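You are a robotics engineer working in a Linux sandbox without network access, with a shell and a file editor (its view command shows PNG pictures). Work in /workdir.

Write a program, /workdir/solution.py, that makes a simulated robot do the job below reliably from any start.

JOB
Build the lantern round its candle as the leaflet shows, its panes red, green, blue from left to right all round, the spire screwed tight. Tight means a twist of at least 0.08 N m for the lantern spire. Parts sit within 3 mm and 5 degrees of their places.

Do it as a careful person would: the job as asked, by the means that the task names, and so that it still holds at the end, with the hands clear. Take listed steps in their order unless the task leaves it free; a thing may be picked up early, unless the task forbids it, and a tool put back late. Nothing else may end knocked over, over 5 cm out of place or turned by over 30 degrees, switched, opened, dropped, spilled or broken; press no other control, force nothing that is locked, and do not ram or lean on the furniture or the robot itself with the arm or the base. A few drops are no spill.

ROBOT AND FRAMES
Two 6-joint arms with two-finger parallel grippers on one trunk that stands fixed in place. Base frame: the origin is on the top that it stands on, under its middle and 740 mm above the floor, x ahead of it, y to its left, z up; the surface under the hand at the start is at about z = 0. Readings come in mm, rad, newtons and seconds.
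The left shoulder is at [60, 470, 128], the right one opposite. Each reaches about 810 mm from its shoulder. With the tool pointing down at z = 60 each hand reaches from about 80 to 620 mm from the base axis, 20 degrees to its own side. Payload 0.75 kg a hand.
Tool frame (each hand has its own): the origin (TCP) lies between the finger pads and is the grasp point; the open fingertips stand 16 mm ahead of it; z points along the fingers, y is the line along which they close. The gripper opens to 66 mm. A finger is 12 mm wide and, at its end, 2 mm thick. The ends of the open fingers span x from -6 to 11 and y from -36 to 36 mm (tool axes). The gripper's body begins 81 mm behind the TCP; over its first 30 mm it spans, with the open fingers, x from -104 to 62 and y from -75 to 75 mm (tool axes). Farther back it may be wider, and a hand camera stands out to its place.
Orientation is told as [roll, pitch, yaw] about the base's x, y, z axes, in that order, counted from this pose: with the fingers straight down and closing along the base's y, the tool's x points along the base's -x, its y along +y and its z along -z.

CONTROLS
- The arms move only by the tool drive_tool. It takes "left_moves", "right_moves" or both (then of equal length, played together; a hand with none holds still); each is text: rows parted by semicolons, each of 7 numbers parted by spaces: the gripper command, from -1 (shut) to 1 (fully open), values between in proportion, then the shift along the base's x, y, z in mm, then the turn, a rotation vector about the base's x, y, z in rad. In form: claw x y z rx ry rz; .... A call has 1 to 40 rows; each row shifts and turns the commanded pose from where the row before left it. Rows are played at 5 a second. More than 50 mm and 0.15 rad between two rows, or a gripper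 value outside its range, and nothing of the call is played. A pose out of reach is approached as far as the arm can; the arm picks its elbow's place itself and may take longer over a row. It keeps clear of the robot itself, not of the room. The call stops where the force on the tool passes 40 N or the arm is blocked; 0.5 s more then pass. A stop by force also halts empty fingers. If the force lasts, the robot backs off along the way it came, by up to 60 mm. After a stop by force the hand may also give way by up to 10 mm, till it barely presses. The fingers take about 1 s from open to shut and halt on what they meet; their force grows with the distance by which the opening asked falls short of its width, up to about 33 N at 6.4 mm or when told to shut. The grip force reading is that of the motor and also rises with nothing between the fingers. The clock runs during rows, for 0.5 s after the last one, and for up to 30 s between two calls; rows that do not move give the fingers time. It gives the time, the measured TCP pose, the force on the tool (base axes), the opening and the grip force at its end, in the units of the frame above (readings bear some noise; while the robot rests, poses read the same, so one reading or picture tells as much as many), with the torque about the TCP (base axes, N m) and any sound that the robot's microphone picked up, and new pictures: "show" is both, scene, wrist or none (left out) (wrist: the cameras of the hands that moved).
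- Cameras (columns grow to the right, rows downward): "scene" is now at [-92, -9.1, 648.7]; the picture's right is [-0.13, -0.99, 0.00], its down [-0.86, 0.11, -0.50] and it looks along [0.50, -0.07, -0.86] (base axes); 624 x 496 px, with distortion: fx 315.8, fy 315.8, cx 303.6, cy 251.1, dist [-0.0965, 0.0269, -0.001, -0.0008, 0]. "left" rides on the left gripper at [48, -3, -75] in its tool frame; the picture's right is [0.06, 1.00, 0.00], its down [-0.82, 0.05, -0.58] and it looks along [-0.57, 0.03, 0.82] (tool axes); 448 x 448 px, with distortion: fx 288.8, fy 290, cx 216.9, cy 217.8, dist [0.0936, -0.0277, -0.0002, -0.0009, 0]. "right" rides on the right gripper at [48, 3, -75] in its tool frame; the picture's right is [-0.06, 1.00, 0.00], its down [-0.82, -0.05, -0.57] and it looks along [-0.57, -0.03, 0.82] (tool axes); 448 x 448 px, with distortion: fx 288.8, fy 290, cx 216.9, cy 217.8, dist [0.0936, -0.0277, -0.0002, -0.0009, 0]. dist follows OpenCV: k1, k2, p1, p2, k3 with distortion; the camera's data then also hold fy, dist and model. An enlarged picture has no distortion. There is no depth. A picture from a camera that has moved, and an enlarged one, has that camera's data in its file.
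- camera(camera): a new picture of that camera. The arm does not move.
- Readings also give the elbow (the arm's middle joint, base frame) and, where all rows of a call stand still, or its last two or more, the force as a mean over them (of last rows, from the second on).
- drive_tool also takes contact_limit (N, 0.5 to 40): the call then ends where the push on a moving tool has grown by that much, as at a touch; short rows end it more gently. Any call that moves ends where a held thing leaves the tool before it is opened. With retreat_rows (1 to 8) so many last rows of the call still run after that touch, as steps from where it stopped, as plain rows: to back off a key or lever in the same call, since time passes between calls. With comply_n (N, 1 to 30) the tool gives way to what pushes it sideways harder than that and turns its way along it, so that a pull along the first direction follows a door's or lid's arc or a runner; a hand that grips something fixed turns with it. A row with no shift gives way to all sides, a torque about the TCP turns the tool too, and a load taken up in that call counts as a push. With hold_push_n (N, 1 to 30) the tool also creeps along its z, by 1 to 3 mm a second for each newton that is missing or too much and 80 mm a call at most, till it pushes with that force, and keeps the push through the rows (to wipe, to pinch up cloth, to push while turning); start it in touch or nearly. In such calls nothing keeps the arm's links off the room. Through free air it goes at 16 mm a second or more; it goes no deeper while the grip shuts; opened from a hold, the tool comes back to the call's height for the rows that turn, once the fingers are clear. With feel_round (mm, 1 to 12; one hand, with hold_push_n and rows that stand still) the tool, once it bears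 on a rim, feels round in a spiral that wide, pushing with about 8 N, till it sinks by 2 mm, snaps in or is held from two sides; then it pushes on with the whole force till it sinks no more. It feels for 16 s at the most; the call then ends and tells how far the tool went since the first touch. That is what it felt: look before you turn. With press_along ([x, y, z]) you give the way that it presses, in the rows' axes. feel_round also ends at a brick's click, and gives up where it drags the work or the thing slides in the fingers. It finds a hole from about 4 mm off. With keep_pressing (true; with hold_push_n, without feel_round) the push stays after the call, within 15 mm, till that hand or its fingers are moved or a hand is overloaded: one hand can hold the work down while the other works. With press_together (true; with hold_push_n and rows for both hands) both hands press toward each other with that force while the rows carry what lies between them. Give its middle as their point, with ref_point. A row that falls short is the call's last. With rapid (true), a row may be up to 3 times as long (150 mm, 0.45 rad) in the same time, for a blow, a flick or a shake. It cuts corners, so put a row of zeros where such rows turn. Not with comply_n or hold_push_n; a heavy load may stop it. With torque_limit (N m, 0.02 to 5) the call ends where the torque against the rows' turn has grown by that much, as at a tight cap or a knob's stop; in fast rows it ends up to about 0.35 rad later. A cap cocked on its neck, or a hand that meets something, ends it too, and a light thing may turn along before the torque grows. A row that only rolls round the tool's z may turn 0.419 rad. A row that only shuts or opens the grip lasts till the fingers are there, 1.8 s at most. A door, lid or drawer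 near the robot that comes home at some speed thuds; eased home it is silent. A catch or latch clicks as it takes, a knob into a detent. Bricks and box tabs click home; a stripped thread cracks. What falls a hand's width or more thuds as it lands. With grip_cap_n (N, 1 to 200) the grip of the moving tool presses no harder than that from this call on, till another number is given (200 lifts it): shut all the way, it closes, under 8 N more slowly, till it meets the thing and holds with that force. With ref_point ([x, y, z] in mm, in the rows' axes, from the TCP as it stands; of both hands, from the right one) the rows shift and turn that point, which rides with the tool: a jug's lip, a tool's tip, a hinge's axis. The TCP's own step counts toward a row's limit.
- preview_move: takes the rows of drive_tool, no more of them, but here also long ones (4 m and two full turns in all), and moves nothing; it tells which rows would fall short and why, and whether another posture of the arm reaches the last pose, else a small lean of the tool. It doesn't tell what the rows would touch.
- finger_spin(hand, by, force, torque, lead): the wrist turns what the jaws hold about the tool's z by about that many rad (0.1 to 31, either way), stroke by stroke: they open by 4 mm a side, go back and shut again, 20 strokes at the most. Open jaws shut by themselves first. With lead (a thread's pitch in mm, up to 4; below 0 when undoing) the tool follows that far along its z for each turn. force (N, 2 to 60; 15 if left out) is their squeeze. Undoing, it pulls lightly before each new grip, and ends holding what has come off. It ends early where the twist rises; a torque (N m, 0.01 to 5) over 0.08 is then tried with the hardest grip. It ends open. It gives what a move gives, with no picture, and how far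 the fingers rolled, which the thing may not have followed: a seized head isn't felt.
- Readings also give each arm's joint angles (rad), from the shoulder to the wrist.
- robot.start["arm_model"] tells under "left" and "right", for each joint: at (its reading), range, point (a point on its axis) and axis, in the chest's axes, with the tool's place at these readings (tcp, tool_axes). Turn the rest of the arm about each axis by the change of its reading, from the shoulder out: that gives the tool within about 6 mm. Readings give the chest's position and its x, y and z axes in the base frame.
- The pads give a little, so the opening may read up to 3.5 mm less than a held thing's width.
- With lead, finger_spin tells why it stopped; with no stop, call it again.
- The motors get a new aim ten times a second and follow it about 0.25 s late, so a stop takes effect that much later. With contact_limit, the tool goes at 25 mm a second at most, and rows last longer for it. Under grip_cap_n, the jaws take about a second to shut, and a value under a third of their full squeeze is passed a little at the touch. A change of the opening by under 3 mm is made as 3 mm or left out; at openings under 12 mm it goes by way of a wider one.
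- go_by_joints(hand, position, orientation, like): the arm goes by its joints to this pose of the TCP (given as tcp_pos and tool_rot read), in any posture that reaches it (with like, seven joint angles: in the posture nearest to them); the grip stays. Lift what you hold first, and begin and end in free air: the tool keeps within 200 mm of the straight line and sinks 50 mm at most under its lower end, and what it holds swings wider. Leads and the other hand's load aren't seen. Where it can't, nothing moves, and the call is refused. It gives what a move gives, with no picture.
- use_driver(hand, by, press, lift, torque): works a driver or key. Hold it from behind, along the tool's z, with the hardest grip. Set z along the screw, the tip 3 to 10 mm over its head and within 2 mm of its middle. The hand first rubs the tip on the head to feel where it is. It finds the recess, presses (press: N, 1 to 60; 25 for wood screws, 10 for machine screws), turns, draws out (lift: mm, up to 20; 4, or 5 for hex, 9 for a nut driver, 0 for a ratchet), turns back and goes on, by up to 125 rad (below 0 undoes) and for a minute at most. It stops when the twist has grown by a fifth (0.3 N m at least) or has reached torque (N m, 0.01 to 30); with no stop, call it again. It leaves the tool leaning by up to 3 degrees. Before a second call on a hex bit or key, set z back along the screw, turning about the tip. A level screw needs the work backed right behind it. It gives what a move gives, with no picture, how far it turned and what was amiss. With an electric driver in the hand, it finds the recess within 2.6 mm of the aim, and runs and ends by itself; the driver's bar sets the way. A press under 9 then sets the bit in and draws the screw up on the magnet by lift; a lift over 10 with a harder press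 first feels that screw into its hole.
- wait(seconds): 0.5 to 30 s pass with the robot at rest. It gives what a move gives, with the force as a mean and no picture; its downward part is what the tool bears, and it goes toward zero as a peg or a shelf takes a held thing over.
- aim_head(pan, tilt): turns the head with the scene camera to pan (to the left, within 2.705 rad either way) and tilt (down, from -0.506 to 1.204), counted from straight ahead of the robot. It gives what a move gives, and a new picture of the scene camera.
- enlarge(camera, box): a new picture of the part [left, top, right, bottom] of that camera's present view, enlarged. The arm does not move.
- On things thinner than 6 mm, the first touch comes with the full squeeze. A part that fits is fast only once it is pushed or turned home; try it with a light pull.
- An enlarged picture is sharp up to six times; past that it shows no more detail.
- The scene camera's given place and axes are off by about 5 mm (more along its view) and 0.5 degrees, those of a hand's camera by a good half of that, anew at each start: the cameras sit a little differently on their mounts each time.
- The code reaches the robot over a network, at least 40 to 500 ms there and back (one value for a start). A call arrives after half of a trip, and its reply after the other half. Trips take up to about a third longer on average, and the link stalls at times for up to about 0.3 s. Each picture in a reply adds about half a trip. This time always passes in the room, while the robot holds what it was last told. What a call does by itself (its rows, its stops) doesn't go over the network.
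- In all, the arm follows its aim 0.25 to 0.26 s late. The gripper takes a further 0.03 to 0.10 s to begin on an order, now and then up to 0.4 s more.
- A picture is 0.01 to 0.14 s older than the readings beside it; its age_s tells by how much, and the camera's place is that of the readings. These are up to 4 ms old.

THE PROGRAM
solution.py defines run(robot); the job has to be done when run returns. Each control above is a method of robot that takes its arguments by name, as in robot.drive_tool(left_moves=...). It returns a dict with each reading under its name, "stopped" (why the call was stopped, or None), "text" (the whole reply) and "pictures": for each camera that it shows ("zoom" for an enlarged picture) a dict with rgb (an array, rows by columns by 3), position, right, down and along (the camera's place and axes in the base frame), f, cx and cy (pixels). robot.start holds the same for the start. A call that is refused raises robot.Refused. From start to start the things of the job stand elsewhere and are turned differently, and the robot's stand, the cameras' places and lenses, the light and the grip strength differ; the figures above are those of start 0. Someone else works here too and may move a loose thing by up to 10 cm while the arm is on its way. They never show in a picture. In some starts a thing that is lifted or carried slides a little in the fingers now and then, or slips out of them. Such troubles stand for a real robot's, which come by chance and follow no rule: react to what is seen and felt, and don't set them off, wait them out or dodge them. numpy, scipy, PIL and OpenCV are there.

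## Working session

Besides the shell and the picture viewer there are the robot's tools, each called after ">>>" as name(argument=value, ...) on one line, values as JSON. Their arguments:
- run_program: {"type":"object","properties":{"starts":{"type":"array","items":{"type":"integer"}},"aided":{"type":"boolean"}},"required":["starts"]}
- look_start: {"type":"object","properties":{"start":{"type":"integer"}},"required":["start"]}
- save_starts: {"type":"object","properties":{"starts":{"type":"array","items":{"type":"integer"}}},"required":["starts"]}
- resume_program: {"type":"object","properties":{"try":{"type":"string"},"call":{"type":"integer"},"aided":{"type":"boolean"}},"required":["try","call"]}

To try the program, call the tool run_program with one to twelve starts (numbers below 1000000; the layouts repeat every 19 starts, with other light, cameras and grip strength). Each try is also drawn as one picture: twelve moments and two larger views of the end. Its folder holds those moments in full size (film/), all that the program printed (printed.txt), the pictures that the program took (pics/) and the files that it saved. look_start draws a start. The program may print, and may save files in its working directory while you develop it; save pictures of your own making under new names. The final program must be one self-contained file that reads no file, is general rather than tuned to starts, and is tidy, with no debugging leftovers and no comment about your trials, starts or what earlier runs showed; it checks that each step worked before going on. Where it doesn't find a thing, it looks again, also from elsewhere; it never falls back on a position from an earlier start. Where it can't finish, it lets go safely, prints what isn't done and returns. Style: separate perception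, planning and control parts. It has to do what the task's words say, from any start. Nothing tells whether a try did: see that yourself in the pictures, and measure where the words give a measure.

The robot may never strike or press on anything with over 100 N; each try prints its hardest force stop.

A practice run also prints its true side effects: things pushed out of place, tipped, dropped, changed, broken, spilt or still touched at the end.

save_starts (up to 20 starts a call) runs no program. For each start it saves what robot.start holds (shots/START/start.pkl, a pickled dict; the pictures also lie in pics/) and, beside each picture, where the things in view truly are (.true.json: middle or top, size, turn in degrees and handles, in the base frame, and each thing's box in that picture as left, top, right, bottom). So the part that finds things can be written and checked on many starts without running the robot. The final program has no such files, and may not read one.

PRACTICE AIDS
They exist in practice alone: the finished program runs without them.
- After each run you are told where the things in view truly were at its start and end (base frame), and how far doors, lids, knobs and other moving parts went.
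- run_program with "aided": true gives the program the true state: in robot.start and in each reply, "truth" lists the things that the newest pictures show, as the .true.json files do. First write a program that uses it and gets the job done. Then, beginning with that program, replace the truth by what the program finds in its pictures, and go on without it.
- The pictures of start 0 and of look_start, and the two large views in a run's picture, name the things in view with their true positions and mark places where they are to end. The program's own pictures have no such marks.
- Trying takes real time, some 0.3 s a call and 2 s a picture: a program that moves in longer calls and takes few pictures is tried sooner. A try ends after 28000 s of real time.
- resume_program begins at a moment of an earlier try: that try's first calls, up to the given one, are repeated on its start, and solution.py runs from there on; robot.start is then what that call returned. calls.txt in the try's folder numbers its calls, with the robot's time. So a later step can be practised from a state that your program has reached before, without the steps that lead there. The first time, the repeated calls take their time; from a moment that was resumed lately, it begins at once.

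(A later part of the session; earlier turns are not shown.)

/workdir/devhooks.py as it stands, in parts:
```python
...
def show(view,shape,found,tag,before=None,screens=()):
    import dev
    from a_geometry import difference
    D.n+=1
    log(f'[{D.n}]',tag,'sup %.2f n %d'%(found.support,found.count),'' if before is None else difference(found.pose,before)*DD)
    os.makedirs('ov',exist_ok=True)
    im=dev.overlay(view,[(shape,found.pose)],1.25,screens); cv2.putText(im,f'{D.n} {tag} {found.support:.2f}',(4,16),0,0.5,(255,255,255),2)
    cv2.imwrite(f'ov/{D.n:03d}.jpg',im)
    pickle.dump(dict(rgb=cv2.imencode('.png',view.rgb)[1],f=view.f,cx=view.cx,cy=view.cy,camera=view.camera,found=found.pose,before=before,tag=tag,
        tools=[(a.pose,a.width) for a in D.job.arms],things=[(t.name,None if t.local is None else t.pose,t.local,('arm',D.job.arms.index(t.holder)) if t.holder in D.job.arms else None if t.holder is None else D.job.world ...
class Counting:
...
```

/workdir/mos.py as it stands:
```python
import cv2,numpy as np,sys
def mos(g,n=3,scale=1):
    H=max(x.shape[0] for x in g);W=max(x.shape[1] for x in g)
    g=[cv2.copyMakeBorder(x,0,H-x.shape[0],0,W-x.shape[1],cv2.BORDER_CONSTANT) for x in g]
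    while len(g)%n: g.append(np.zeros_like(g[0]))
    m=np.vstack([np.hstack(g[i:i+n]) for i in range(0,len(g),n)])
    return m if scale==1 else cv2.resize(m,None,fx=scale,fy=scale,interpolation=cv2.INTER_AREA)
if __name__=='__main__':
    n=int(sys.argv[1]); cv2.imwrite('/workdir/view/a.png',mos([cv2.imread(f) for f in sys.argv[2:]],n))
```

```bash
cd /workdir && cat src/k_grasps.py src/l_skills.py
```

```text
from j_planner import *
# =============================================================================
# Planning: grasps, viewpoints and the building site
# =============================================================================

STANDOFF, HOVER = 35.0, 12.0


def grip(height, azimuth, tilt, pad=PAD):
    """The tool's pose in a part's frame: the pads meet its axis at that height, from above at no tilt."""
    return shift(z=height) @ turn(EZ, azimuth) @ turn(EY, -tilt) @ pose(axes=FINGERS_DOWN) @ pose(-pad)


class Handling:
    """How an upright part is gripped, and how deep it sits in its rack and in its seat."""

    def __init__(self, width, play, heights, azimuths, tilts, rack_depth, seat_depth, pad=PAD):
        self.width, self.opening = width, width + 2 * play
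        self.rack_depth, self.seat_depth = rack_depth, seat_depth
        self.grips = [(0.4 * rank + (tilt / 18) ** 2 + 0.2 * (tilt < 0), grip(height, azimuth, tilt * DEG, pad))
                      for rank, height in enumerate(heights) for tilt in tilts
                      for azimuth in np.arange(azimuths) * 2 * np.pi / azimuths]


HANDLING = {
    "foot": Handling(29.0, 10, [27], 36, [0, 12, 24], 0, 0),
    "candle": Handling(22.0, 12, [44], 12, [0, 12, 24, 36], 0, 17),
    "post": Handling(15.8, 9, [79], 24, [0, 10, 20, 30], 16, PEG_LENGTH),
    "pane": Handling(3.0, 10, [50, 60, 38], 2, [0, 8, 16, 24, 32, -8, -16], 18, POST_TOP - FOOT_TOP),
    "roof": Handling(25.0, 12, [61.5], 12, [0, 12, 24, 36], 0, 9),
    "spire": Handling(28.0, 8, [12.5], 12, [0], 0, STUD_TOP - KNOB_TOP, pad=PAD * EZ),
}
LYING_HEIGHTS = {"candle": 44, "post": 88, "pane": 80, "spire": 10.5}


def backed_off(part, grasp, gap):
    """The grasp drawn back along the fingers till their tips are that far from the part."""
    return grasp @ shift(z=min(0.0, apply(inverse(grasp), part.shape.corners)[:, 2].min()) - FINGERTIP - gap)


def plan_grasp(planner, part, seats, depth=0.0, grips=None):
    """The best grasp for taking a part and setting it that deep into one of the seats; and its cost."""
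    handling = HANDLING[part.name]
    above, hand = shift(z=depth + HOVER), hand_boxes(handling.opening)
    options = []
    for cost, grasp in grips or handling.grips:
        taking = [part.pose @ backed_off(part, grasp, STANDOFF), part.pose @ grasp,
                  shift(z=handling.rack_depth + HOVER) @ part.pose @ grasp]
        if all(planner.posture(tool)[0] < np.inf for tool in taking) and box_gap(apply(inverse(grasp), part.shape.skin), 0, hand) > 1:
            options += [(cost, taking + [above @ seat @ grasp, shift(z=0.3 * depth) @ seat @ grasp], grasp)
                        for seat in seats]
    return planner.choose(options, handling.opening)


def pushing_grips(part, goal):
    """The grips in which one finger pushes the part to its goal."""
    way = unit((inverse(part.pose) @ goal)[:3, 3])
    return [(cost + 20 * (1 - abs(way @ grasp[:3, 1])), grasp) for cost, grasp in HANDLING[part.name].grips]


def lying_grips(part, slants):
    """The grips on a lying part in which the fingers make these angles with its axis."""
    down = heading(-part.pose[2, :3])
    return [(0.3 * rank, turn(EZ, down) @ grip(LYING_HEIGHTS[part.name], azimuth, sign * slant * DEG))
            for rank, slant in enumerate(slants) for azimuth, sign in ((0, 1), (np.pi, -1))]


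def plan_spots(world, part, arms, keep_out=()):
    """Free places on the table within easy reach of the arms, the best first."""
    points = np.vstack([STAND.skin, *keep_out] + [apply(t.pose, t.shape.skin) for t in world.known([part])])
    points = points[points[:, 2] < 200]
    grid = np.array([(x, y) for x in range(80, 441, 15) for y in range(-330, 331, 15)], float)
    rooms = np.array([(np.linalg.norm(points[:, :2] - spot, axis=1) - 0.2 * points[:, 2]).min() for spot in grid])
    costs = (np.maximum(0, 70 - rooms) / 15) ** 2 + np.linalg.norm(grid - part.middle[:2], axis=1) / 300
    for arm in arms:
        reach = np.linalg.norm(grid - arm.chain.shoulder[:2], axis=1)
        costs += (np.maximum(0, reach - 490) / 40) ** 2 + (np.maximum(0, 260 - reach) / 30) ** 2
    costs[rooms < 30] = np.inf
    spots = []
    for k in np.argsort(costs):
        if costs[k] < costs.min() + 1 and all(np.linalg.norm(grid[k] - spot) > 40 for spot in spots):
            spots.append(grid[k])
            if len(spots) == 3:
                break
    return spots


def plan_seat(planner, part, seats, depth):
    """Which of the seats suits the part as it is held."""
    grasp = inverse(part.local)
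    options = [(0.0, [shift(z=height) @ seat @ grasp for height in (depth + HOVER, 0.3 * depth)], k)
               for k, seat in enumerate(seats)]
    return planner.choose(options, HANDLING[part.name].width + 8, least_gap=0.0)[0]


def plan_view(planner, target, distance, tilt=0.0, roll=None, least_gap=TRAVEL_GAP):
    """A tool pose from which the camera sees the target clear of the fingers; tilt and roll are wishes."""
    arm = planner.arm
    azimuth = heading(target - arm.chain.shoulder)
    rolls = np.arange(-150, 180, 30) if roll is None else roll + np.array([0, -20, 20, -40, 40])
    options = []
    for more in (0, 10, 20, 30, 45):
        for rolled in rolls:
            for scale in (1.0, 0.85, 1.2):
                axes = (turn(EZ, azimuth) @ turn(EY, -(tilt + more) * DEG) @ turn(EZ, rolled * DEG))[:3, :3] @ FINGERS_DOWN
                sight = arm.mount[:3, 3] + scale * distance * np.array([-0.26, 0, 0.966])
                tool = pose(target - axes @ sight, axes)
                cost = (more / 15) ** 2 + 5 * abs(scale - 1) + (0 if roll is None else ((rolled - roll) / 15) ** 2)
                options.append((cost, [tool], tool))
    return planner.choose(options, arm.width, least_gap, planner.load)[0]


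def plan_site(world, post_arm, pane_arm, movable):
    """Where to slide the foot so that both arms can work on it."""
    here = world.foot.pose[:2, 3]
    points = np.vstack([STAND.skin] + [apply(t.pose, t.shape.skin) for t in world.known([world.foot, *movable])])
    points = points[points[:, 2] < 40, :2]
    room = min(100.0, np.linalg.norm(points - here, axis=1).min() - 1)

    def cost(site):
        posts, panes = (np.linalg.norm(site - arm.chain.shoulder[:2]) for arm in (post_arm, pane_arm))
        return (max(0.0, panes - 460) / 10) ** 2 + (max(0.0, posts - 505) / 14) ** 2 + np.linalg.norm(site - here) / 40

    sites = [here] + [np.array([x, y], float) for x in range(165, 330, 5) for y in range(-120, 120, 5)]
    site = next(site for site in sorted(sites, key=cost) if way_gap(points, here, site) >= room)
    yaw = heading(world.foot.pose[:3, 0])
    outward = site - pane_arm.chain.shoulder[:2]
    if np.linalg.norm(outward) > 460:
        yaw += np.clip(wrap(heading(outward) - yaw, SIXTH), -25 * DEG, 25 * DEG)
    return upright((*site, world.foot.pose[2, 3]), yaw)


def building_room(foot, site):
    """Points round the foot's way to its site and round the lantern that will stand there."""
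    ring = polar(FOOT.bounds[1, 0], np.arange(24) * np.pi / 12)
    way = [ring + place for place in np.linspace(foot.pose[:3, 3], site[:3, 3], 8)]
    return np.vstack([*way, ring + site[:3, 3] + POST_TOP * EZ])


def way_gap(points, start, end):
    """The least distance of points on the table from a straight way."""
    way, offsets = (end - start)[:2], points[:, :2] - start[:2]
    along = np.clip(offsets @ way / (way @ way + 1e-9), 0, 1)
    return np.linalg.norm(offsets - along[:, None] * way, axis=1).min()
from k_grasps import *
from i_calibration import *
from devhooks import *  # dev
# =============================================================================
# Control: looking, taking and setting down
# =============================================================================

CALIBRATION_VIEWS = [(0, 0), (25, 90), (25, -90), (20, 155)]
NEAR_BY = spread((10, 10, 1.5), (0.015, 0.015, 0.2))


class Lost(Trouble):
    """A thing is not where it was thought to be."""

    def __init__(self, thing):
        super().__init__(f"the {thing.name} is not where it was")
        self.thing = thing


class Skills:
    def __init__(self, robot):
        self.link = Link(robot)
        self.world = World()
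        self.head = Head(self.link)
        self.arms = [Arm(self.link, side) for side in ("left", "right")]
        self.calibrated = []

    def other(self, arm):
        return self.arms[arm is self.arms[0]]

    def nearest(self, *points):
        return min(self.arms, key=lambda arm: np.linalg.norm(np.array(points) - arm.chain.shoulder, axis=1).max())

    def planner(self, arm, ignore=()):
        return Planner(self.world, arm, self.other(arm), ignore)

    def go(self, arm, tool):
        if tool is None:
            raise Trouble(f"the {arm.side} arm has no posture for this")
        arm.swing(self.planner(arm).route(arm.joints_for(tool)))

    def park(self, arm):
        """Draws the arm in and turns it out of the way."""
        tool = pose(arm.chain.shoulder + (200, 0, 170), FINGERS_DOWN)
        if np.linalg.norm(arm.pose[:3, 3] - tool[:3, 3]) < 40:
            return
        if self.world.leaflet.known:
            self.go(arm, tool)
        else:
            parked = arm.joints_for(tool)
            arm.swing([np.r_[arm.q[0], parked[1:]], parked])

    def ready(self, arm):
        """Clears the other arm away and makes sure that this one is calibrated."""
        self.park(self.other(arm))
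        if arm not in self.calibrated:
            self.calibrate(arm)
            self.calibrated.append(arm)

    def calibrate(self, arm):
        foot, sightings = self.world.foot, []
        surveyed = foot.pose
        arm.open_to(FULL_OPENING)
        for tilt, roll in CALIBRATION_VIEWS:
            self.go(arm, plan_view(self.planner(arm), foot.middle, 260, tilt, roll, least_gap=45))
            view = arm.look()
            found = find_near(view, self.world, foot, [arm.fingers()], 25 if sightings else 45, 10, spread(20, 0.1))
            show(view, foot.shape, found, "calibration")  # dev
            if found.support < SURE:
                raise Lost(foot)
            if not sightings:
                close = arm.look(apply(arm.pose, gripper_shape(arm.width).points), 8)
                close.place(CAMERA_MOUNTS[arm.side])
                arm.mount, _ = camera_mount(close, arm.width)
            sightings.append((arm.q, inverse(view.camera) @ found.pose))
            arm.offsets, where, misfit = joint_offsets(arm, sightings, surveyed)
            foot.put(where)
        log("calibrated", arm.side, arm.offsets * 1000, "misfit", misfit)  # dev
        if misfit > 2.5:
            raise Lost(foot)

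    def sight(self, arm, thing, reach, turned):
        """Looks at a thing from where the hand is and gives its pose."""
        shape = self.world.assembly(thing)
        view = arm.look(apply(thing.pose, shape.corners), reach)
        found = find_near(view, self.world, thing, [arm.fingers()], reach, turned, NEAR_BY)
        show(view, shape, found, thing.name, thing.pose)  # dev
        if found.support < SURE:
            raise Lost(thing)
        return found.pose

    def observe(self, arm, thing, reach=12.0, turned=0):
        thing.put(self.sight(arm, thing, reach, turned), thing.holder)

    def spot(self, arm, part):
        """Looks at a part that is to be taken. A pane stands edge-on to the hand, so its rack is looked at."""
        if part.holder is self.world.pane_rack:
            return self.observe(arm, part.holder, 20, 5)
        where = self.sight(arm, part, 20, 10)
        if part.holder is not None:
            part.holder.put(pose((where - part.pose)[:3, 3] * (1, 1, 0)) @ part.holder.pose)
        part.put(where, part.holder)

    def take(self, arm, part, seats, depth=0.0, grips=None):
        """Grips the part in a way that suits one of the seats."""
        handling = HANDLING[part.name]
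        for looks in range(5):
            grasp, _ = plan_grasp(self.planner(arm, [part]), part, seats, depth, grips and grips())
            if grasp is None:
                raise Trouble(f"the {arm.side} arm has no grasp for the {part.name}")
            hover = part.pose @ backed_off(part, grasp, STANDOFF)
            if looks and np.abs(difference(hover, arm.pose) * (1, 1, 1, 30, 30, 30)).max() < 14:
                break
            arm.claw = 2 * handling.opening / FULL_OPENING - 1
            self.go(arm, hover)
            self.spot(arm, part)
        self.close_on(arm, part, grasp)
        part.put(arm.pose @ inverse(grasp), arm)
        self.check_hold(arm, part)

    def close_on(self, arm, part, grasp):
        near = part.pose @ backed_off(part, grasp, 10)
        arm.arrive(np.vstack([arm.line(near, slowest=6), arm.line(part.pose @ grasp, fastest=15, start=near)]))
        log("at", part.name, difference(arm.pose, part.pose @ grasp) * DD, "tilt", 180 - lean(arm.pose) / DEG)  # dev
        arm.open_to(0)
        log("width", arm.width)  # dev

    def holds(self, arm, part):
        return -3.5 < arm.width - HANDLING[part.name].width < 3.5 and arm.width > 0.8

    def check_hold(self, arm, part):
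        if not self.holds(arm, part):
            raise Lost(part)

    def check_grip(self, arm, part):
        """Looks at the held part and notes how it lies in the fingers."""
        self.check_hold(arm, part)
        view = arm.look(apply(part.pose, part.shape.corners), 12)
        found = find_in_hand(view, part, arm, self.world.screens(part))
        show(view, part.shape, found, "held " + part.name, part.pose)  # dev
        if found.support < SURE:
            raise Trouble(f"the {part.name} cannot be made out in the hand")
        part.put(found.pose, arm)
        if part.name == "pane":
            part.colour = pane_colour(view, part)

    def lift(self, arm, part):
        arm.move(shift(z=HANDLING[part.name].rack_depth + HOVER) @ arm.pose, fastest=12, slowest=4)
        self.check_hold(arm, part)

    def let_go(self, arm, part, holder=None):
        """Opens the fingers and draws them back from the part."""
        grasp = inverse(part.local)
        part.put(part.pose, holder)
        arm.open_to(HANDLING[part.name].opening - 4)
        arm.move(part.pose @ backed_off(part, grasp, HOVER), fastest=20, slowest=5)

    def slide_foot(self, arm, site):
        foot = self.world.foot
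        self.take(arm, foot, [site], grips=lambda: pushing_grips(foot, site))
        goal = site @ inverse(foot.local)
        start = shift(z=7) @ arm.pose
        goal[2, 3] = start[2, 3]
        arm.follow(np.vstack([arm.line(start), arm.line(goal, fastest=10, start=start)]), free=False)
        log("dragged", difference(arm.pose, goal) * DD, arm.reading("force"), arm.width)  # dev
        self.let_go(arm, foot)
        foot.put(foot.resting(foot.middle, heading(foot.pose[:3, 0])))
        self.observe(arm, foot, 15, 25)

    def put_down(self, arm, part, places):
        """Sets the held part on the table in one of these poses."""
        k = plan_seat(self.planner(arm), part, places, 0.0)
        if k is None:
            raise Trouble(f"the {part.name} cannot be put down as it is held")
        self.go(arm, shift(z=HOVER + 10) @ places[k] @ inverse(part.local))
        self.check_grip(arm, part)
        sunk = apply(places[k], part.shape.corners)[:, 2].min() + 1.0
        arm.follow(arm.line(shift(z=-sunk) @ places[k] @ inverse(part.local), part.local[:3, 3], 6, 2), free=False)
        log("  down", difference(part.pose, places[k]) * DD, arm.reading("force"))  # dev
        self.let_go(arm, part)
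        lying = part.lying
        part.put(part.resting(part.middle, heading(part.pose[:3, 2 if lying else 0]), lying * np.pi / 2))
        self.observe(arm, part, 12, 10)

    def align(self, arm, part, base, seats):
        """Holds the part well over the seat that suits the hold, and looks at both. Gives that seat."""
        depth = HANDLING[part.name].seat_depth
        k = plan_seat(self.planner(arm), part, [base.pose @ seat for seat in seats], depth)
        if k is None:
            raise Trouble(f"the {part.name} cannot be set in as it is held")
        over = arm.joints_for(self.tool_for(part, base, seats[k], depth + HOVER))
        arm.swing(self.planner(arm).route(over + (0, -0.07 if part.name == "spire" else -0.04, 0, 0, 0, 0)))
        self.check_grip(arm, part)
        if part.name != "roof":
            self.observe(arm, base)
        return seats[k]

    def tool_for(self, part, base, seat, height):
        return base.pose @ shift(z=height) @ seat @ inverse(part.local)

    def offset(self, part, base, seat):
        """Where the part's origin is, seen from its seat."""
        return (inverse(base.pose @ seat) @ part.pose)[:3, 3]

    def lower(self, arm, part, base, seat, height, pace):
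        """Lowers the held part towards that height over its seat. Gives the height that it got to."""
        arm.follow(arm.line(self.tool_for(part, base, seat, height), part.local[:3, 3], pace, 2), free=False)
        log("  lower", height, self.offset(part, base, seat), arm.reading("force"))  # dev
        return self.offset(part, base, seat)[2]

    def enter(self, arm, part, base, seats):
        """Brings the held part into the mouth of one of the seats. Gives that seat."""
        depth = HANDLING[part.name].seat_depth
        for attempt in range(8):
            seat = self.align(arm, part, base, seats)
            for height in (8, 5, 3):
                arm.move(self.tool_for(part, base, seat, depth + height), point=part.local[:3, 3], fastest=8, slowest=2)
                log("  over", self.offset(part, base, seat))  # dev
                if np.linalg.norm(self.offset(part, base, seat)[:2]) < 1.0:
                    break
            if self.lower(arm, part, base, seat, depth - 7, 3) < depth - 3.5:
                self.check_grip(arm, part)
                offset = self.offset(part, base, seat)
                log("  seen", offset)  # dev
                if offset[2] < depth - 3 and np.linalg.norm(offset[:2]) < 3:
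                    return seat
            rise = depth + HOVER - self.offset(part, base, seat)[2]
            arm.follow(arm.line(shift(z=rise) @ arm.pose, fastest=8), free=False)
        raise Trouble(f"the {part.name} does not go in")

    def insert(self, arm, part, base, seats):
        """Sets the held part into one of the seats; it slides the last of the way where the hand has no room."""
        handling = HANDLING[part.name]
        seat = self.enter(arm, part, base, seats)
        planner = self.planner(arm)
        for height in np.arange(-1.0, 0.35 * handling.seat_depth, 2.0):
            if planner.gap(arm.joints_for(self.tool_for(part, base, seat, height)), handling.opening - 4) > 2:
                break
        if self.lower(arm, part, base, seat, height, 8) > height + 4:
            raise Trouble(f"the {part.name} sticks")
        self.let_go(arm, part, base)
        part.local = seat
        misplaced = difference(self.sight(arm, part, 4.0, 0), part.pose)[:3]
        log("  seated", misplaced)  # dev
        if np.abs(misplaced).max() > 5:
            raise Lost(part)
```

```bash
cd /workdir && sed -i 's/None if t.local is None else t.pose,t.local/t.pose if t.known else None,t.local/' devhooks.py && cat replay.py && cat dev.py | head -60
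```

```text
"""dev: rebuilds views and world from the ov/*.pkl files"""
import sys,pickle,glob,time; sys.path[:0]=['/workdir','/workdir/src']
from e_world import *
import dev
from mos import mos
np.set_printoptions(precision=2,suppress=True,linewidth=200); DD=np.array([1,1,1,57.3,57.3,57.3])
class FakeArm:
    def __init__(s,p,w): s.pose,s.width=p,w
    def fingers(s,margin=1.0): return gripper_shape(s.width),s.pose,margin
def rundir(run,start=None): return sorted(glob.glob(f'/workdir/runs/{run:03d}_start{"*" if start is None else start}'))[0]
def shot(run,n,start=None):
    d=pickle.load(open(f'{rundir(run,start)}/ov/{n:03d}.pkl','rb'))
    v=View(dict(rgb=cv2.imdecode(d['rgb'],1),f=d['f'],cx=d['cx'],cy=d['cy']),d['camera'])
    W=World(); arms=[FakeArm(*t) for t in d['tools']]
    for t,(name,p,local,h) in zip(W.things,d['things']):
        t.local=local; t.holder=None if h is None else arms[h[1]] if isinstance(h,tuple) else W.things[h]
    arm=min(arms,key=lambda a:np.linalg.norm(a.pose[:3,3]-v.eye))
    return v,W,arm,d
import sys,pickle,glob,json
sys.path.insert(0,'/workdir/src'); sys.path.insert(0,'/workdir')
from d_fit import *
from mos import mos
np.set_printoptions(precision=2,suppress=True,linewidth=200)
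def overlay(view,items,scale=2,screens=()):
    im=cv2.resize(view.rgb[...,::-1],None,fx=scale,fy=scale,interpolation=cv2.INTER_CUBIC)
    for shape,where in items:
        o=Outline(view,shape,where,screens)
        if not len(o.points): continue
        o.search(2); g,t,_=o.match(where,1.5)
        for p,tt in zip(o.pixels,t):
            q=((p+0.5)*scale-0.5)*16
            cv2.circle(im,(int(q[0]),int(q[1])),20,(0,255,0) if tt>0.15 else (255,0,255),-1,cv2.LINE_AA,4)
    return im
def shape_fit(build,params,groups,free,tols=(3,2,1.2,0.8,0.5,0.3,0.3),screens=lambda g:(),prior=None):
    """groups: list of [views,pose]; refines params[free] and poses; tols in mm"""
    params=dict(params)
    for tol in tols:
        nP=len(free); N=nP+6*len(groups)
        H=np.eye(N)*1e-3;b=np.zeros(N); H[:nP,:nP]+=np.eye(nP)*(1.0/tol**2)
        cache={}
        def shapes(extra):
            key=str(extra)
            if key not in cache: cache[key]=(build(**params,**extra),[build(**{**params,k:params[k]+1e-3},**extra) for k in free])
            return cache[key]
        ss=[];
        for gi,g in enumerate(groups):
            views,where=g[:2]
            sl=np.r_[np.arange(nP),nP+6*gi+np.arange(6)]
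            if prior is not None: H[nP+6*gi:nP+6*gi+6,nP+6*gi:nP+6*gi+6]+=prior
            if len(g)>2 and prior is not None: b[nP+6*gi:nP+6*gi+6]+=prior@difference(g[2],where)
            for v in views:
                shape,alts=shapes(getattr(v,'extra',{}))
                o=Outline(v,shape,where,screens(g))
                if not len(o.points): continue
                tp=max(1.5,tol*np.median(o.scale));o.search(tp)
                gap,tr,J=o.match(where,tp)
                eye=apply(inverse(where),v.eye)
                Js=[]
                for a in alts:
                    P=a.edges(eye)[0]
                    Js.append(((v.project(apply(where,P[o.keep]))-o.pixels)*o.normals).sum(1)/1e-3 if len(P)==len(o.keep) else 0*gap)
                J=np.c_[np.array(Js).T.reshape(len(gap),nP),J];w=tr*o.weights/(0.5*tp)**2
                H[np.ix_(sl,sl)]+=J.T@(J*w[:,None]);b[sl]+=J.T@(w*gap);ss.append(np.c_[gap,tr])
        d=np.linalg.solve(H,b)
        for i,k in enumerate(free):params[k]+=d[i]
        for gi,g in enumerate(groups):g[1]=nudged(g[1],d[nP+6*gi:nP+6*gi+6])
        ss=np.vstack(ss)
    sd=np.sqrt(np.diag(np.linalg.inv(H)))
    print('rms px %.2f support %.2f'%(np.sqrt((ss[:,0]**2*ss[:,1]).sum()/ss[:,1].sum()),(ss[:,1]>0.15).mean()),{k:'%.2f+-%.2f'%(params[k],sd[i]) for i,k in enumerate(free)})
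    return params
def pnp(view,P,U):
    K=np.array([[view.f,0,view.cx],[0,view.f,view.cy],[0,0,1]])
    ok,r,t=cv2.solvePnP(np.array(P,float),np.array(U,float),K,None,flags=cv2.SOLVEPNP_SQPNP)
    return view.camera@pose(t.ravel(),rotation(r.ravel()))
def load(run):
    """calls with their pictures attached (lazily)"""
    import os
    d=sorted(glob.glob(f'/workdir/runs/{run:03d}_*'))[0]
```

>>> run_program(starts=[22,24])

```text
start 22: the program ran to its end; ended at 246 s after 140 calls; force stops 0; side effects: none; picture: runs/031_start22/film.png
truly, at the start (base frame, mm): lantern foot middle [221.0, 96.0, 17.0], turned -167.0 degrees; candle stub middle [208.0, 435.0, 30.0], turned -115.0 degrees; lantern post middle [306.0, 379.0, 66.0], turned 19.0 degrees; lantern post middle [325.0, 322.0, 66.0], turned 19.0 degrees; lantern post middle [344.0, 266.0, 66.0], turned 19.0 degrees; lantern post middle [362.0, 398.0, 66.0], turned 19.0 degrees; lantern post middle [382.0, 342.0, 66.0], turned 19.0 degrees; lantern post middle [401.0, 285.0, 66.0], turned 19.0 degrees; red pane middle [180.0, -262.0, 57.0], turned -92.0 degrees; green pane middle [247.0, -346.0, 57.0], turned -92.0 degrees; blue pane middle [183.0, -180.0, 57.0], turned -92.0 degrees; red pane middle [253.0, -183.0, 57.0], turned -92.0 degrees; green pane middle [177.0, -344.0, 57.0], turned -92.0 degrees; blue pane middle [250.0, -264.0, 57.0], turned -92.0 degrees; lantern roof middle [397.0, -127.0, 40.0], turned 174.0 degrees; lantern spire middle [49.0, 143.0, 14.0], turned -161.0 degrees
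truly, at the end (base frame, mm): lantern foot middle [164.0, -9.0, 17.0], turned 159.0 degrees; candle stub middle [164.0, -9.0, 46.0], turned 173.0 degrees; lantern post middle [320.0, 326.0, 66.0], turned -1.0 degrees; lantern post middle [142.0, -65.0, 73.0], turned -110.0 degrees; lantern post middle [201.0, -56.0, 73.0], turned -52.0 degrees; lantern post middle [380.0, 325.0, 66.0], turned 0.0 degrees; lantern post middle [379.0, 265.0, 66.0], turned 0.0 degrees; lantern post middle [120.0, 358.0, 8.0], turned 92.0 degrees; red pane middle [180.0, -262.0, 57.0], turned -92.0 degrees; green pane middle [247.0, -346.0, 57.0], turned -92.0 degrees; blue pane middle [183.0, -180.0, 57.0], turned -92.0 degrees; red pane middle [253.0, -183.0, 57.0], turned -92.0 degrees; green pane middle [177.0, -344.0, 57.0], turned -92.0 degrees; blue pane middle [250.0, -264.0, 57.0], turned -92.0 degrees; lantern roof middle [397.0, -127.0, 40.0], turned 174.0 degrees; lantern spire middle [47.0, 145.0, 14.0], turned 117.0 degrees
Trouble: the candle cannot be made out in the hand.
Trouble: the candle cannot be made out in the hand.
Trouble: the post cannot be made out in the hand.
Trouble: the post sticks.
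Trouble: the post is not where it was.
Trouble: the left arm has no grasp for the post.
Trouble: the left arm has no grasp for the post.
Not done: set post 3 in its socket; set post 4 in its socket; set post 5 in its socket; set post 6 in its socket; slide in pane 1 (red); slide in pane 2 (green); slide in pane 3 (blue); slide in pane 4 (red); slide in pane 5 (green); slide in pane 6 (blue); put the roof on; screw the spire tight; centre the roof

start 24: the program ran to its end; ended at 701 s after 346 calls; force stops 0; side effects: fanous spire is still touched; picture: runs/031_start24/film.png
truly, at the start (base frame, mm): lantern foot middle [272.0, 50.0, 17.0], turned 9.0 degrees; candle stub middle [402.0, -4.0, 30.0], turned -45.0 degrees; lantern post middle [296.0, 358.0, 66.0], turned 6.0 degrees; lantern post middle [303.0, 299.0, 66.0], turned 6.0 degrees; lantern post middle [309.0, 239.0, 66.0], turned 6.0 degrees; lantern post middle [356.0, 365.0, 66.0], turned 6.0 degrees; lantern post middle [362.0, 305.0, 66.0], turned 6.0 degrees; lantern post middle [369.0, 246.0, 66.0], turned 6.0 degrees; red pane middle [146.0, -227.0, 57.0], turned -61.0 degrees; green pane middle [247.0, -266.0, 57.0], turned -61.0 degrees; blue pane middle [107.0, -156.0, 57.0], turned -61.0 degrees; red pane middle [168.0, -122.0, 57.0], turned -61.0 degrees; green pane middle [185.0, -299.0, 57.0], turned -61.0 degrees; blue pane middle [207.0, -194.0, 57.0], turned -61.0 degrees; lantern roof middle [479.0, -217.0, 40.0], turned 101.0 degrees; lantern spire middle [138.0, 255.0, 14.0], turned -140.0 degrees
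truly, at the end (base frame, mm): lantern foot middle [265.0, -22.0, 17.0], turned 14.0 degrees; candle stub middle [265.0, -22.0, 46.0], turned -33.0 degrees; lantern post middle [208.0, -6.0, 73.0], turned -76.0 degrees; lantern post middle [222.0, -64.0, 73.0], turned -16.0 degrees; lantern post middle [280.0, -80.0, 73.0], turned -75.0 degrees; lantern post middle [250.0, 36.0, 73.0], turned -15.0 degrees; lantern post middle [308.0, 20.0, 73.0], turned -76.0 degrees; lantern post middle [323.0, -39.0, 73.0], turned -136.0 degrees; red pane middle [215.0, -35.0, 80.0], turned -76.0 degrees; green pane middle [279.0, 28.0, 80.0], turned 164.0 degrees; blue pane middle [301.0, -59.0, 80.0], turned -136.0 degrees; red pane middle [315.0, -9.0, 80.0], turned -76.0 degrees; green pane middle [251.0, -72.0, 80.0], turned -16.0 degrees; blue pane middle [229.0, 15.0, 80.0], turned 45.0 degrees; lantern roof middle [270.0, -467.0, 245.0], turned -139.0 degrees; lantern spire middle [270.0, -467.0, 302.0], turned -51.0 degrees
Trouble: the candle is not where it was.
Trouble: the candle is not where it was.
Trouble: the candle is not where it was.
Trouble: the roof is not where it was.
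Trouble: the roof is not where it was.
Trouble: the roof is not where it was.
Trouble: the roof is not where it was.
Trouble: the roof is not where it was.
Not done: screw the spire tight; centre the roof
```

```bash
cd /workdir && cut -c1-190 runs/031_start22/log.txt
```

```text
   0.0 c0 == find the parts
  11.7 c6 [1] search leaflet 0 0.74 [0.47 0.83 0.09 0.53] sup 0.74 n 177 
  11.7 c6 found leaflet [483.58 243.55 151.14] 3.72
  11.7 c7 [2] search pane rack 0 0.68 [0.3  0.49 0.14 0.75 0.76] sup 0.68 n 1703 
  11.7 c7 found pane rack [ 216.35 -256.91   22.51] 0.91
  11.7 c8 [3] search foot 0 0.93 [0.9  0.41 0.5  0.24 0.01] sup 0.93 n 979 
  11.7 c8 found foot [225.53  99.48  20.57] 0.50
  11.7 c9 [4] search post rack 0 0.93 [0.83 0.29 0.58 0.4  0.03] sup 0.93 n 1778 
  11.7 c9 found post rack [357.85 335.96  17.27] 0.44
  11.7 c10 [5] search roof 0 0.90 [0.85 0.02] sup 0.90 n 608 
  11.7 c10 found roof [ 401.06 -123.66   45.89] 0.44
  11.7 c11 [6] search spire 0 0.93 [0.62 0.7 ] sup 0.93 n 328 
  11.7 c11 found spire [ 53.39 146.35  15.63] 89.55
  11.7 c12 [7] search candle 0 0.92 [0.91 0.49 0.49 0.53 0.47] sup 0.92 n 212 
  11.7 c12 found candle [211.94 438.45  32.86] 0.40
  11.7 c13 pane shares [[0.96 0.9  0.94 0.95 0.96 0.95]
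 [0.   0.   0.   0.   0.   0.  ]]
  11.7 c13 CHECKPOINT 0 call 13
  11.7 c13 == bring the foot within reach of both hands
  11.7 c13 site [165.   -20.     4.07] foot [225.53  99.48  20.57]
  39.0 c16 [8] calibration sup 0.95 n 786 
  43.8 c19 [9] calibration sup 0.91 n 821 
  50.5 c21 [10] calibration sup 0.91 n 828 
  58.9 c23 [11] calibration sup 0.97 n 897 
  58.9 c23 calibrated left [  5.94  -2.49  -9.57 -24.96 -21.43 -18.54] misfit 0.69
  64.5 c25 [12] foot sup 0.91 n 528 [-0.24 -0.8  -0.24  0.14  0.39 -0.05]
  67.3 c26 at foot [-0.49  1.05  0.48  0.12 -0.02 -0.42] tilt 0.33
  68.5 c27 width 30.80
  73.4 c28 dragged [ 9.34  6.61 -7.65  1.46 -0.29  0.77] [ 2.6 10.4 -3.4] 30.00
  76.9 c31 [13] foot sup 0.60 n 284 [-2.71  1.25  0.92 -1.97 -0.53 -9.5 ]
  76.9 c31 CHECKPOINT 1 call 31
  76.9 c31 == set the candle in its cup
  83.0 c33 [14] candle sup 0.84 n 192 [  3.89  -1.24  -0.65   0.83  -0.28 -15.48]
  86.3 c34 at candle [ 2.06  0.84  2.72  0.02 -0.33 -0.21] tilt 0.79
  87.7 c35 width 20.50
  96.4 c38 [15] held candle sup 0.66 n 122 [-1.47  1.93 -1.42 -0.19  0.32  4.76]
  96.4 c39 [16] foot sup 0.97 n 487 [-0.56  2.49  3.63  2.07  0.09 -0.34]
  99.3 c40   over [-2.06  0.15 20.12]
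 100.5 c41   over [-2.17  0.13 19.72]
 101.8 c42   over [-3.33  0.2  16.71]
 103.2 c43   lower 10 [ 1.14  1.04 15.05] [ 1.1 -3.4 14.9]
 106.2 c46 [17] held candle sup 0.73 n 135 [-1.81  4.47  0.38  6.32  2.41  4.11]
 106.2 c47 [18] foot sup 0.95 n 481 [ 0.21 -0.19 -1.37  0.07  0.02  0.08]
 109.1 c48   over [-1.47  0.   24.57]
 110.3 c49   over [-0.81  0.26 21.79]
 112.2 c50   lower 10 [ 2.64  1.89 16.02] [ 2.  -3.2 14.4]
 115.1 c53 [19] held candle sup 0.37 n 67 [-2.68  4.1   0.1   6.33  3.98  0.13]
 115.1 c53 TROUBLE the candle cannot be made out in the hand
 116.9 c55 [20] held candle sup 0.39 n 71 [-2.62  4.1   0.04  6.42  3.89  2.7 ]
 116.9 c55 TROUBLE the candle cannot be made out in the hand
 118.5 c57 [21] held candle sup 0.95 n 172 [ -2.71   4.35   0.58   5.93   4.05 -11.23]
 118.5 c58 [22] foot sup 0.91 n 430 [ 0.17 -0.04  1.23  0.03 -0.07 -0.  ]
 121.8 c59   over [-1.2   0.24 26.02]
 123.1 c60   over [-1.68 -1.84 17.95]
 124.3 c61   over [-0.55 -0.86 18.98]
 125.9 c62   lower 10 [ 2.1   1.69 15.13] [ 1.5 -2.  12.2]
 128.9 c65 [23] held candle sup 0.79 n 138 [-2.96  3.12  0.36  4.49  4.18 -0.24]
 128.9 c66 [24] foot sup 0.91 n 413 [ 0.19  0.17 -0.31  0.28  0.1   0.07]
 131.8 c67   over [-0.62  0.46 21.65]
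 133.6 c68   lower 10 [0.91 0.37 8.75] [ 2.1 -2.9  3.6]
 133.6 c69 [25] held candle sup 0.94 n 125 [-0.64  0.55  0.39 -0.05  0.21  0.39]
 133.6 c69   seen [ 0.26 -0.17  9.13]
 135.8 c70   lower -1.00 [0.66 0.06 0.09] [-1.7  0.8 15.1]
 138.7 c73 [26] candle sup 0.93 n 163 [-0.31 -0.3   0.04 -0.22 -0.1  -0.24]
 138.7 c73   seated [-0.31 -0.3   0.04]
 138.7 c73 CHECKPOINT 2 call 73
 138.7 c73 == set post 1 in its socket
 142.5 c75 [27] post sup 0.99 n 265 [ 3.53 -2.2  -0.25  0.14  0.03 -0.32]
 145.8 c76 at post [ 0.03  0.58  1.06  0.13  0.07 -0.02] tilt 10.42
 147.0 c77 width 14.60
 152.3 c80 [28] held post sup 0.96 n 255 [-0.22  0.68 -0.65  0.33  0.17  0.26]
 152.3 c81 [29] foot sup 0.99 n 288 [ 0.56  0.98  0.1  -0.49 -0.15  0.01]
 154.9 c82   over [-0.93 -1.8  24.34]
 156.1 c83   over [-1.47  0.43 15.18]
 157.3 c84   over [-1.25  0.65 16.69]
 158.8 c85   lower 9.00 [-0.4  -0.35  9.32] [ 0.9 -5.3  1.4]
 158.8 c86 [30] held post sup 0.95 n 240 [ 0.06 -0.51  0.01 -0.37 -0.02  0.19]
 158.8 c86   seen [ 0.03 -0.63  9.33]
 161.1 c87   lower -1.00 [ 1.1  -0.88 -0.38] [ 0.1 -3.1 13. ]
 163.9 c90 [31] post sup 0.94 n 251 [-0.55  0.28 -0.44  0.16  0.12 -0.06]
 163.9 c90   seated [-0.55  0.28 -0.44]
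 163.9 c90 CHECKPOINT 3 call 90
 163.9 c90 == set post 2 in its socket
 169.0 c92 [32] post sup 0.93 n 189 [-0.33  1.04 -0.38  0.54  0.02 -0.6 ]
 172.2 c93 at post [-0.24 -0.43  0.58 -0.2   0.05 -0.13] tilt 10.55
 173.4 c94 width 14.60
 181.6 c97 [33] held post sup 0.93 n 211 [-0.88  0.82 -0.01  0.63  0.76 -0.28]
 181.6 c98 [34] foot sup 0.94 n 602 [-0.08 -0.3   0.73  0.   -0.19 -0.06]
 184.4 c99   over [-1.56  0.38 19.08]
 185.6 c100   over [-1.42  0.54 19.61]
 186.7 c101   over [-0.16  1.13 19.36]
 188.3 c102   lower 9.00 [-0.27 -1.01  4.81] [ 0.9 -2.1  3. ]
 188.3 c103 [35] held post sup 0.93 n 193 [ 1.04 -1.57  0.01 -1.12 -0.76 -0.39]
 188.3 c103   seen [0.81 0.53 4.81]
 190.4 c104   lower -1.00 [ 0.64 -0.14 -0.66] [-1.5  9.3  1.6]
 193.7 c107 [36] post sup 0.92 n 187 [ 0.35 -0.41 -1.3   0.18  0.15  1.15]
 193.7 c107   seated [ 0.35 -0.41 -1.3 ]
 193.7 c107 CHECKPOINT 4 call 107
 193.7 c107 == set post 3 in its socket
 198.7 c109 [37] post sup 0.92 n 236 [-0.31 -0.98  0.28  0.05  0.07 -0.47]
 201.9 c110 at post [ 0.13  1.4   0.06  0.13  0.27 -0.08] tilt 0.28
 203.2 c111 width 14.60
 208.2 c114 [38] held post sup 0.58 n 126 [  5.98  -5.53 -28.99   0.02   0.12  -1.14]
 208.2 c115 [39] foot sup 0.88 n 678 [-0.53  0.52 -1.11 -0.08  0.13  0.06]
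 210.8 c116   over [ 0.88 -0.02 22.24]
 212.7 c117   lower 9.00 [ 1.52 -0.57  9.42] [ 3.9 -6.2 14.8]
 212.7 c118 [40] held post sup 0.47 n 98 [ 4.38 -4.13 -2.85 -1.29 -1.37 -5.91]
 212.7 c118 TROUBLE the post cannot be made out in the hand
 215.0 c120 [41] held post sup 0.55 n 129 [-7.56  6.33 -6.57  4.72  5.71 -7.57]
 215.0 c121 [42] foot sup 0.92 n 887 [-0.04  0.41 -0.66  0.12  0.05 -0.06]
 218.3 c122   over [ 0.98  0.64 24.12]
 219.5 c123   over [ 0.38  1.47 17.92]
 220.7 c124   over [ 0.49  0.76 19.18]
 222.4 c125   lower 9.00 [0.   0.41 6.79] [ 0.4 -1.   1.9]
 222.4 c126 [43] held post sup 0.56 n 124 [ 0.78 -0.48  2.72 -0.48 -0.95  1.09]
 222.4 c126   seen [ 0.72 -0.18  9.51]
 224.7 c127   lower -1.00 [ 5.46 -2.45  6.58] [ 3.4 -2.4 17.8]
 224.7 c127 TROUBLE the post sticks
 226.4 c129 [44] held post sup 0.57 n 137 [ -8.28   2.97 -11.56   2.42   5.79  -0.46]
 226.4 c130 [45] foot sup 0.91 n 691 [ 0.42 -0.31 -0.21 -0.03 -0.14  0.11]
 229.2 c131   over [ 0.27  0.79 24.3 ]
 231.2 c132   lower 9.00 [-0.09  0.95  5.18] [ 0.  -1.6  1.1]
 231.2 c133 [46] held post sup 0.52 n 121 [ 0.4  -0.14  0.31 -0.16 -0.44 -0.61]
 231.2 c133   seen [0.28 0.76 5.49]
 233.3 c134   lower -1.00 [-1.73  2.03 -3.4 ] [-1.7  2.3  5.1]
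 236.4 c137 [47] post sup 0.06 n 16 [  0.47   3.27   0.25   0.12  -0.16 -13.59]
 236.4 c137 TROUBLE the post is not where it was
 242.6 c140 [48] search post 0 0.55 [0.46 0.69 0.58 0.62 0.63] sup 0.55 n 135 
 242.6 c140 found post [302.1  221.23   9.5 ] 89.80
 242.6 c140 spots [array([260., 225.]), array([275., 180.]), array([305., 150.])]
 242.6 c140 TROUBLE the left arm has no grasp for the post
 242.6 c140 spots [array([260., 225.]), array([275., 180.]), array([305., 150.])]
 242.6 c140 TROUBLE the left arm has no grasp for the post
```

View /workdir/runs/031_start22/film.png

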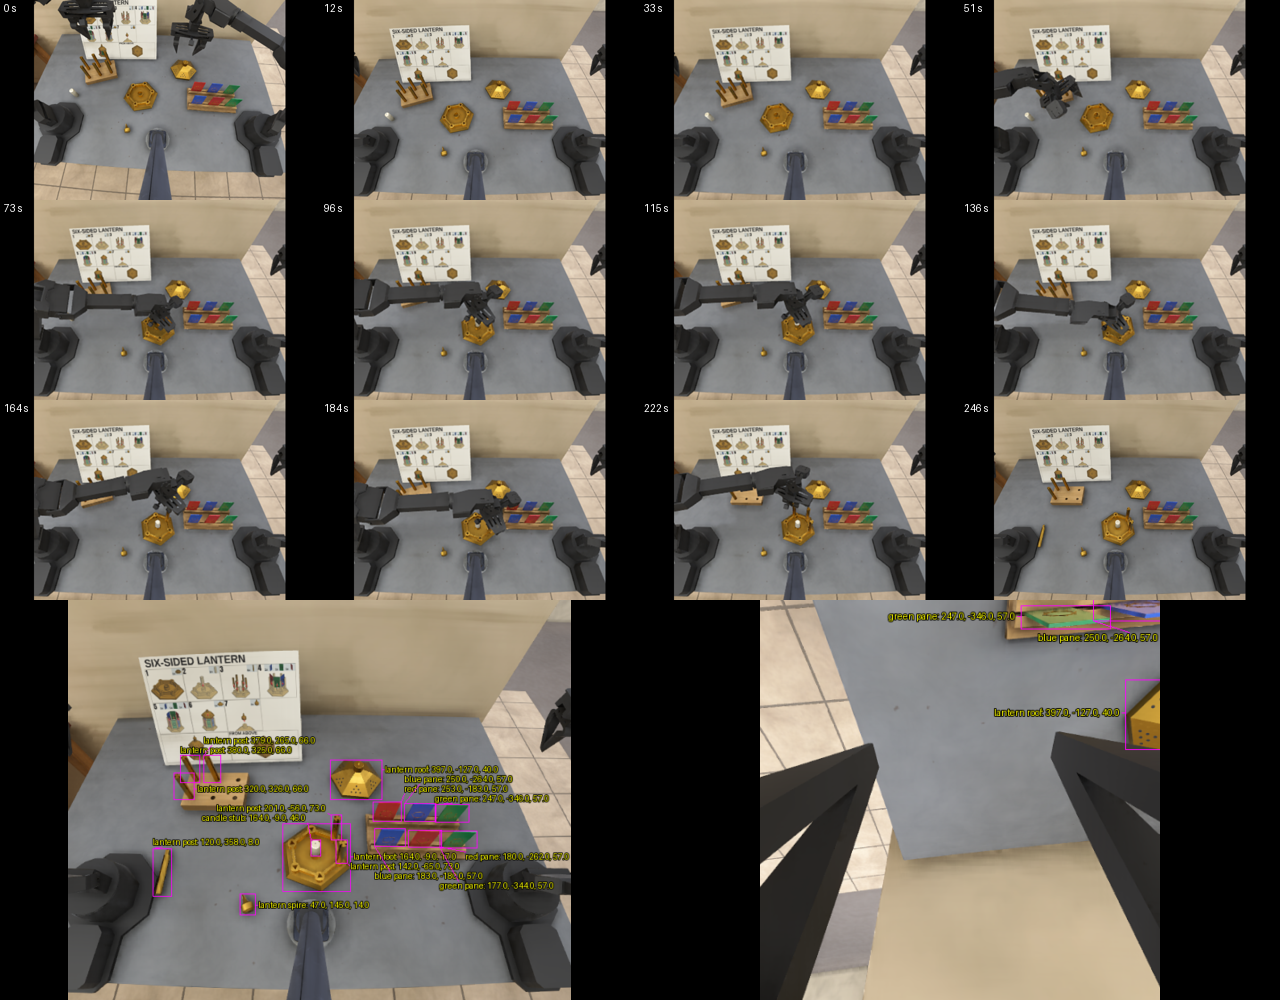

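```bash
cd /workdir && d=runs/031_start22/ov && python3 mos.py 4 $d/013.jpg $d/015.jpg $d/017.jpg $d/019.jpg $d/037.jpg $d/038.jpg $d/041.jpg $d/046.jpg && cat mos.py
```

```text
import cv2,numpy as np,sys
def mos(g,n=3,scale=1):
    H=max(x.shape[0] for x in g);W=max(x.shape[1] for x in g)
    g=[cv2.copyMakeBorder(x,0,H-x.shape[0],0,W-x.shape[1],cv2.BORDER_CONSTANT) for x in g]
    while len(g)%n: g.append(np.zeros_like(g[0]))
    m=np.vstack([np.hstack(g[i:i+n]) for i in range(0,len(g),n)])
    return m if scale==1 else cv2.resize(m,None,fx=scale,fy=scale,interpolation=cv2.INTER_AREA)
if __name__=='__main__':
    n=int(sys.argv[1]); cv2.imwrite('/workdir/view/a.png',mos([cv2.imread(f) for f in sys.argv[2:]],n))
```

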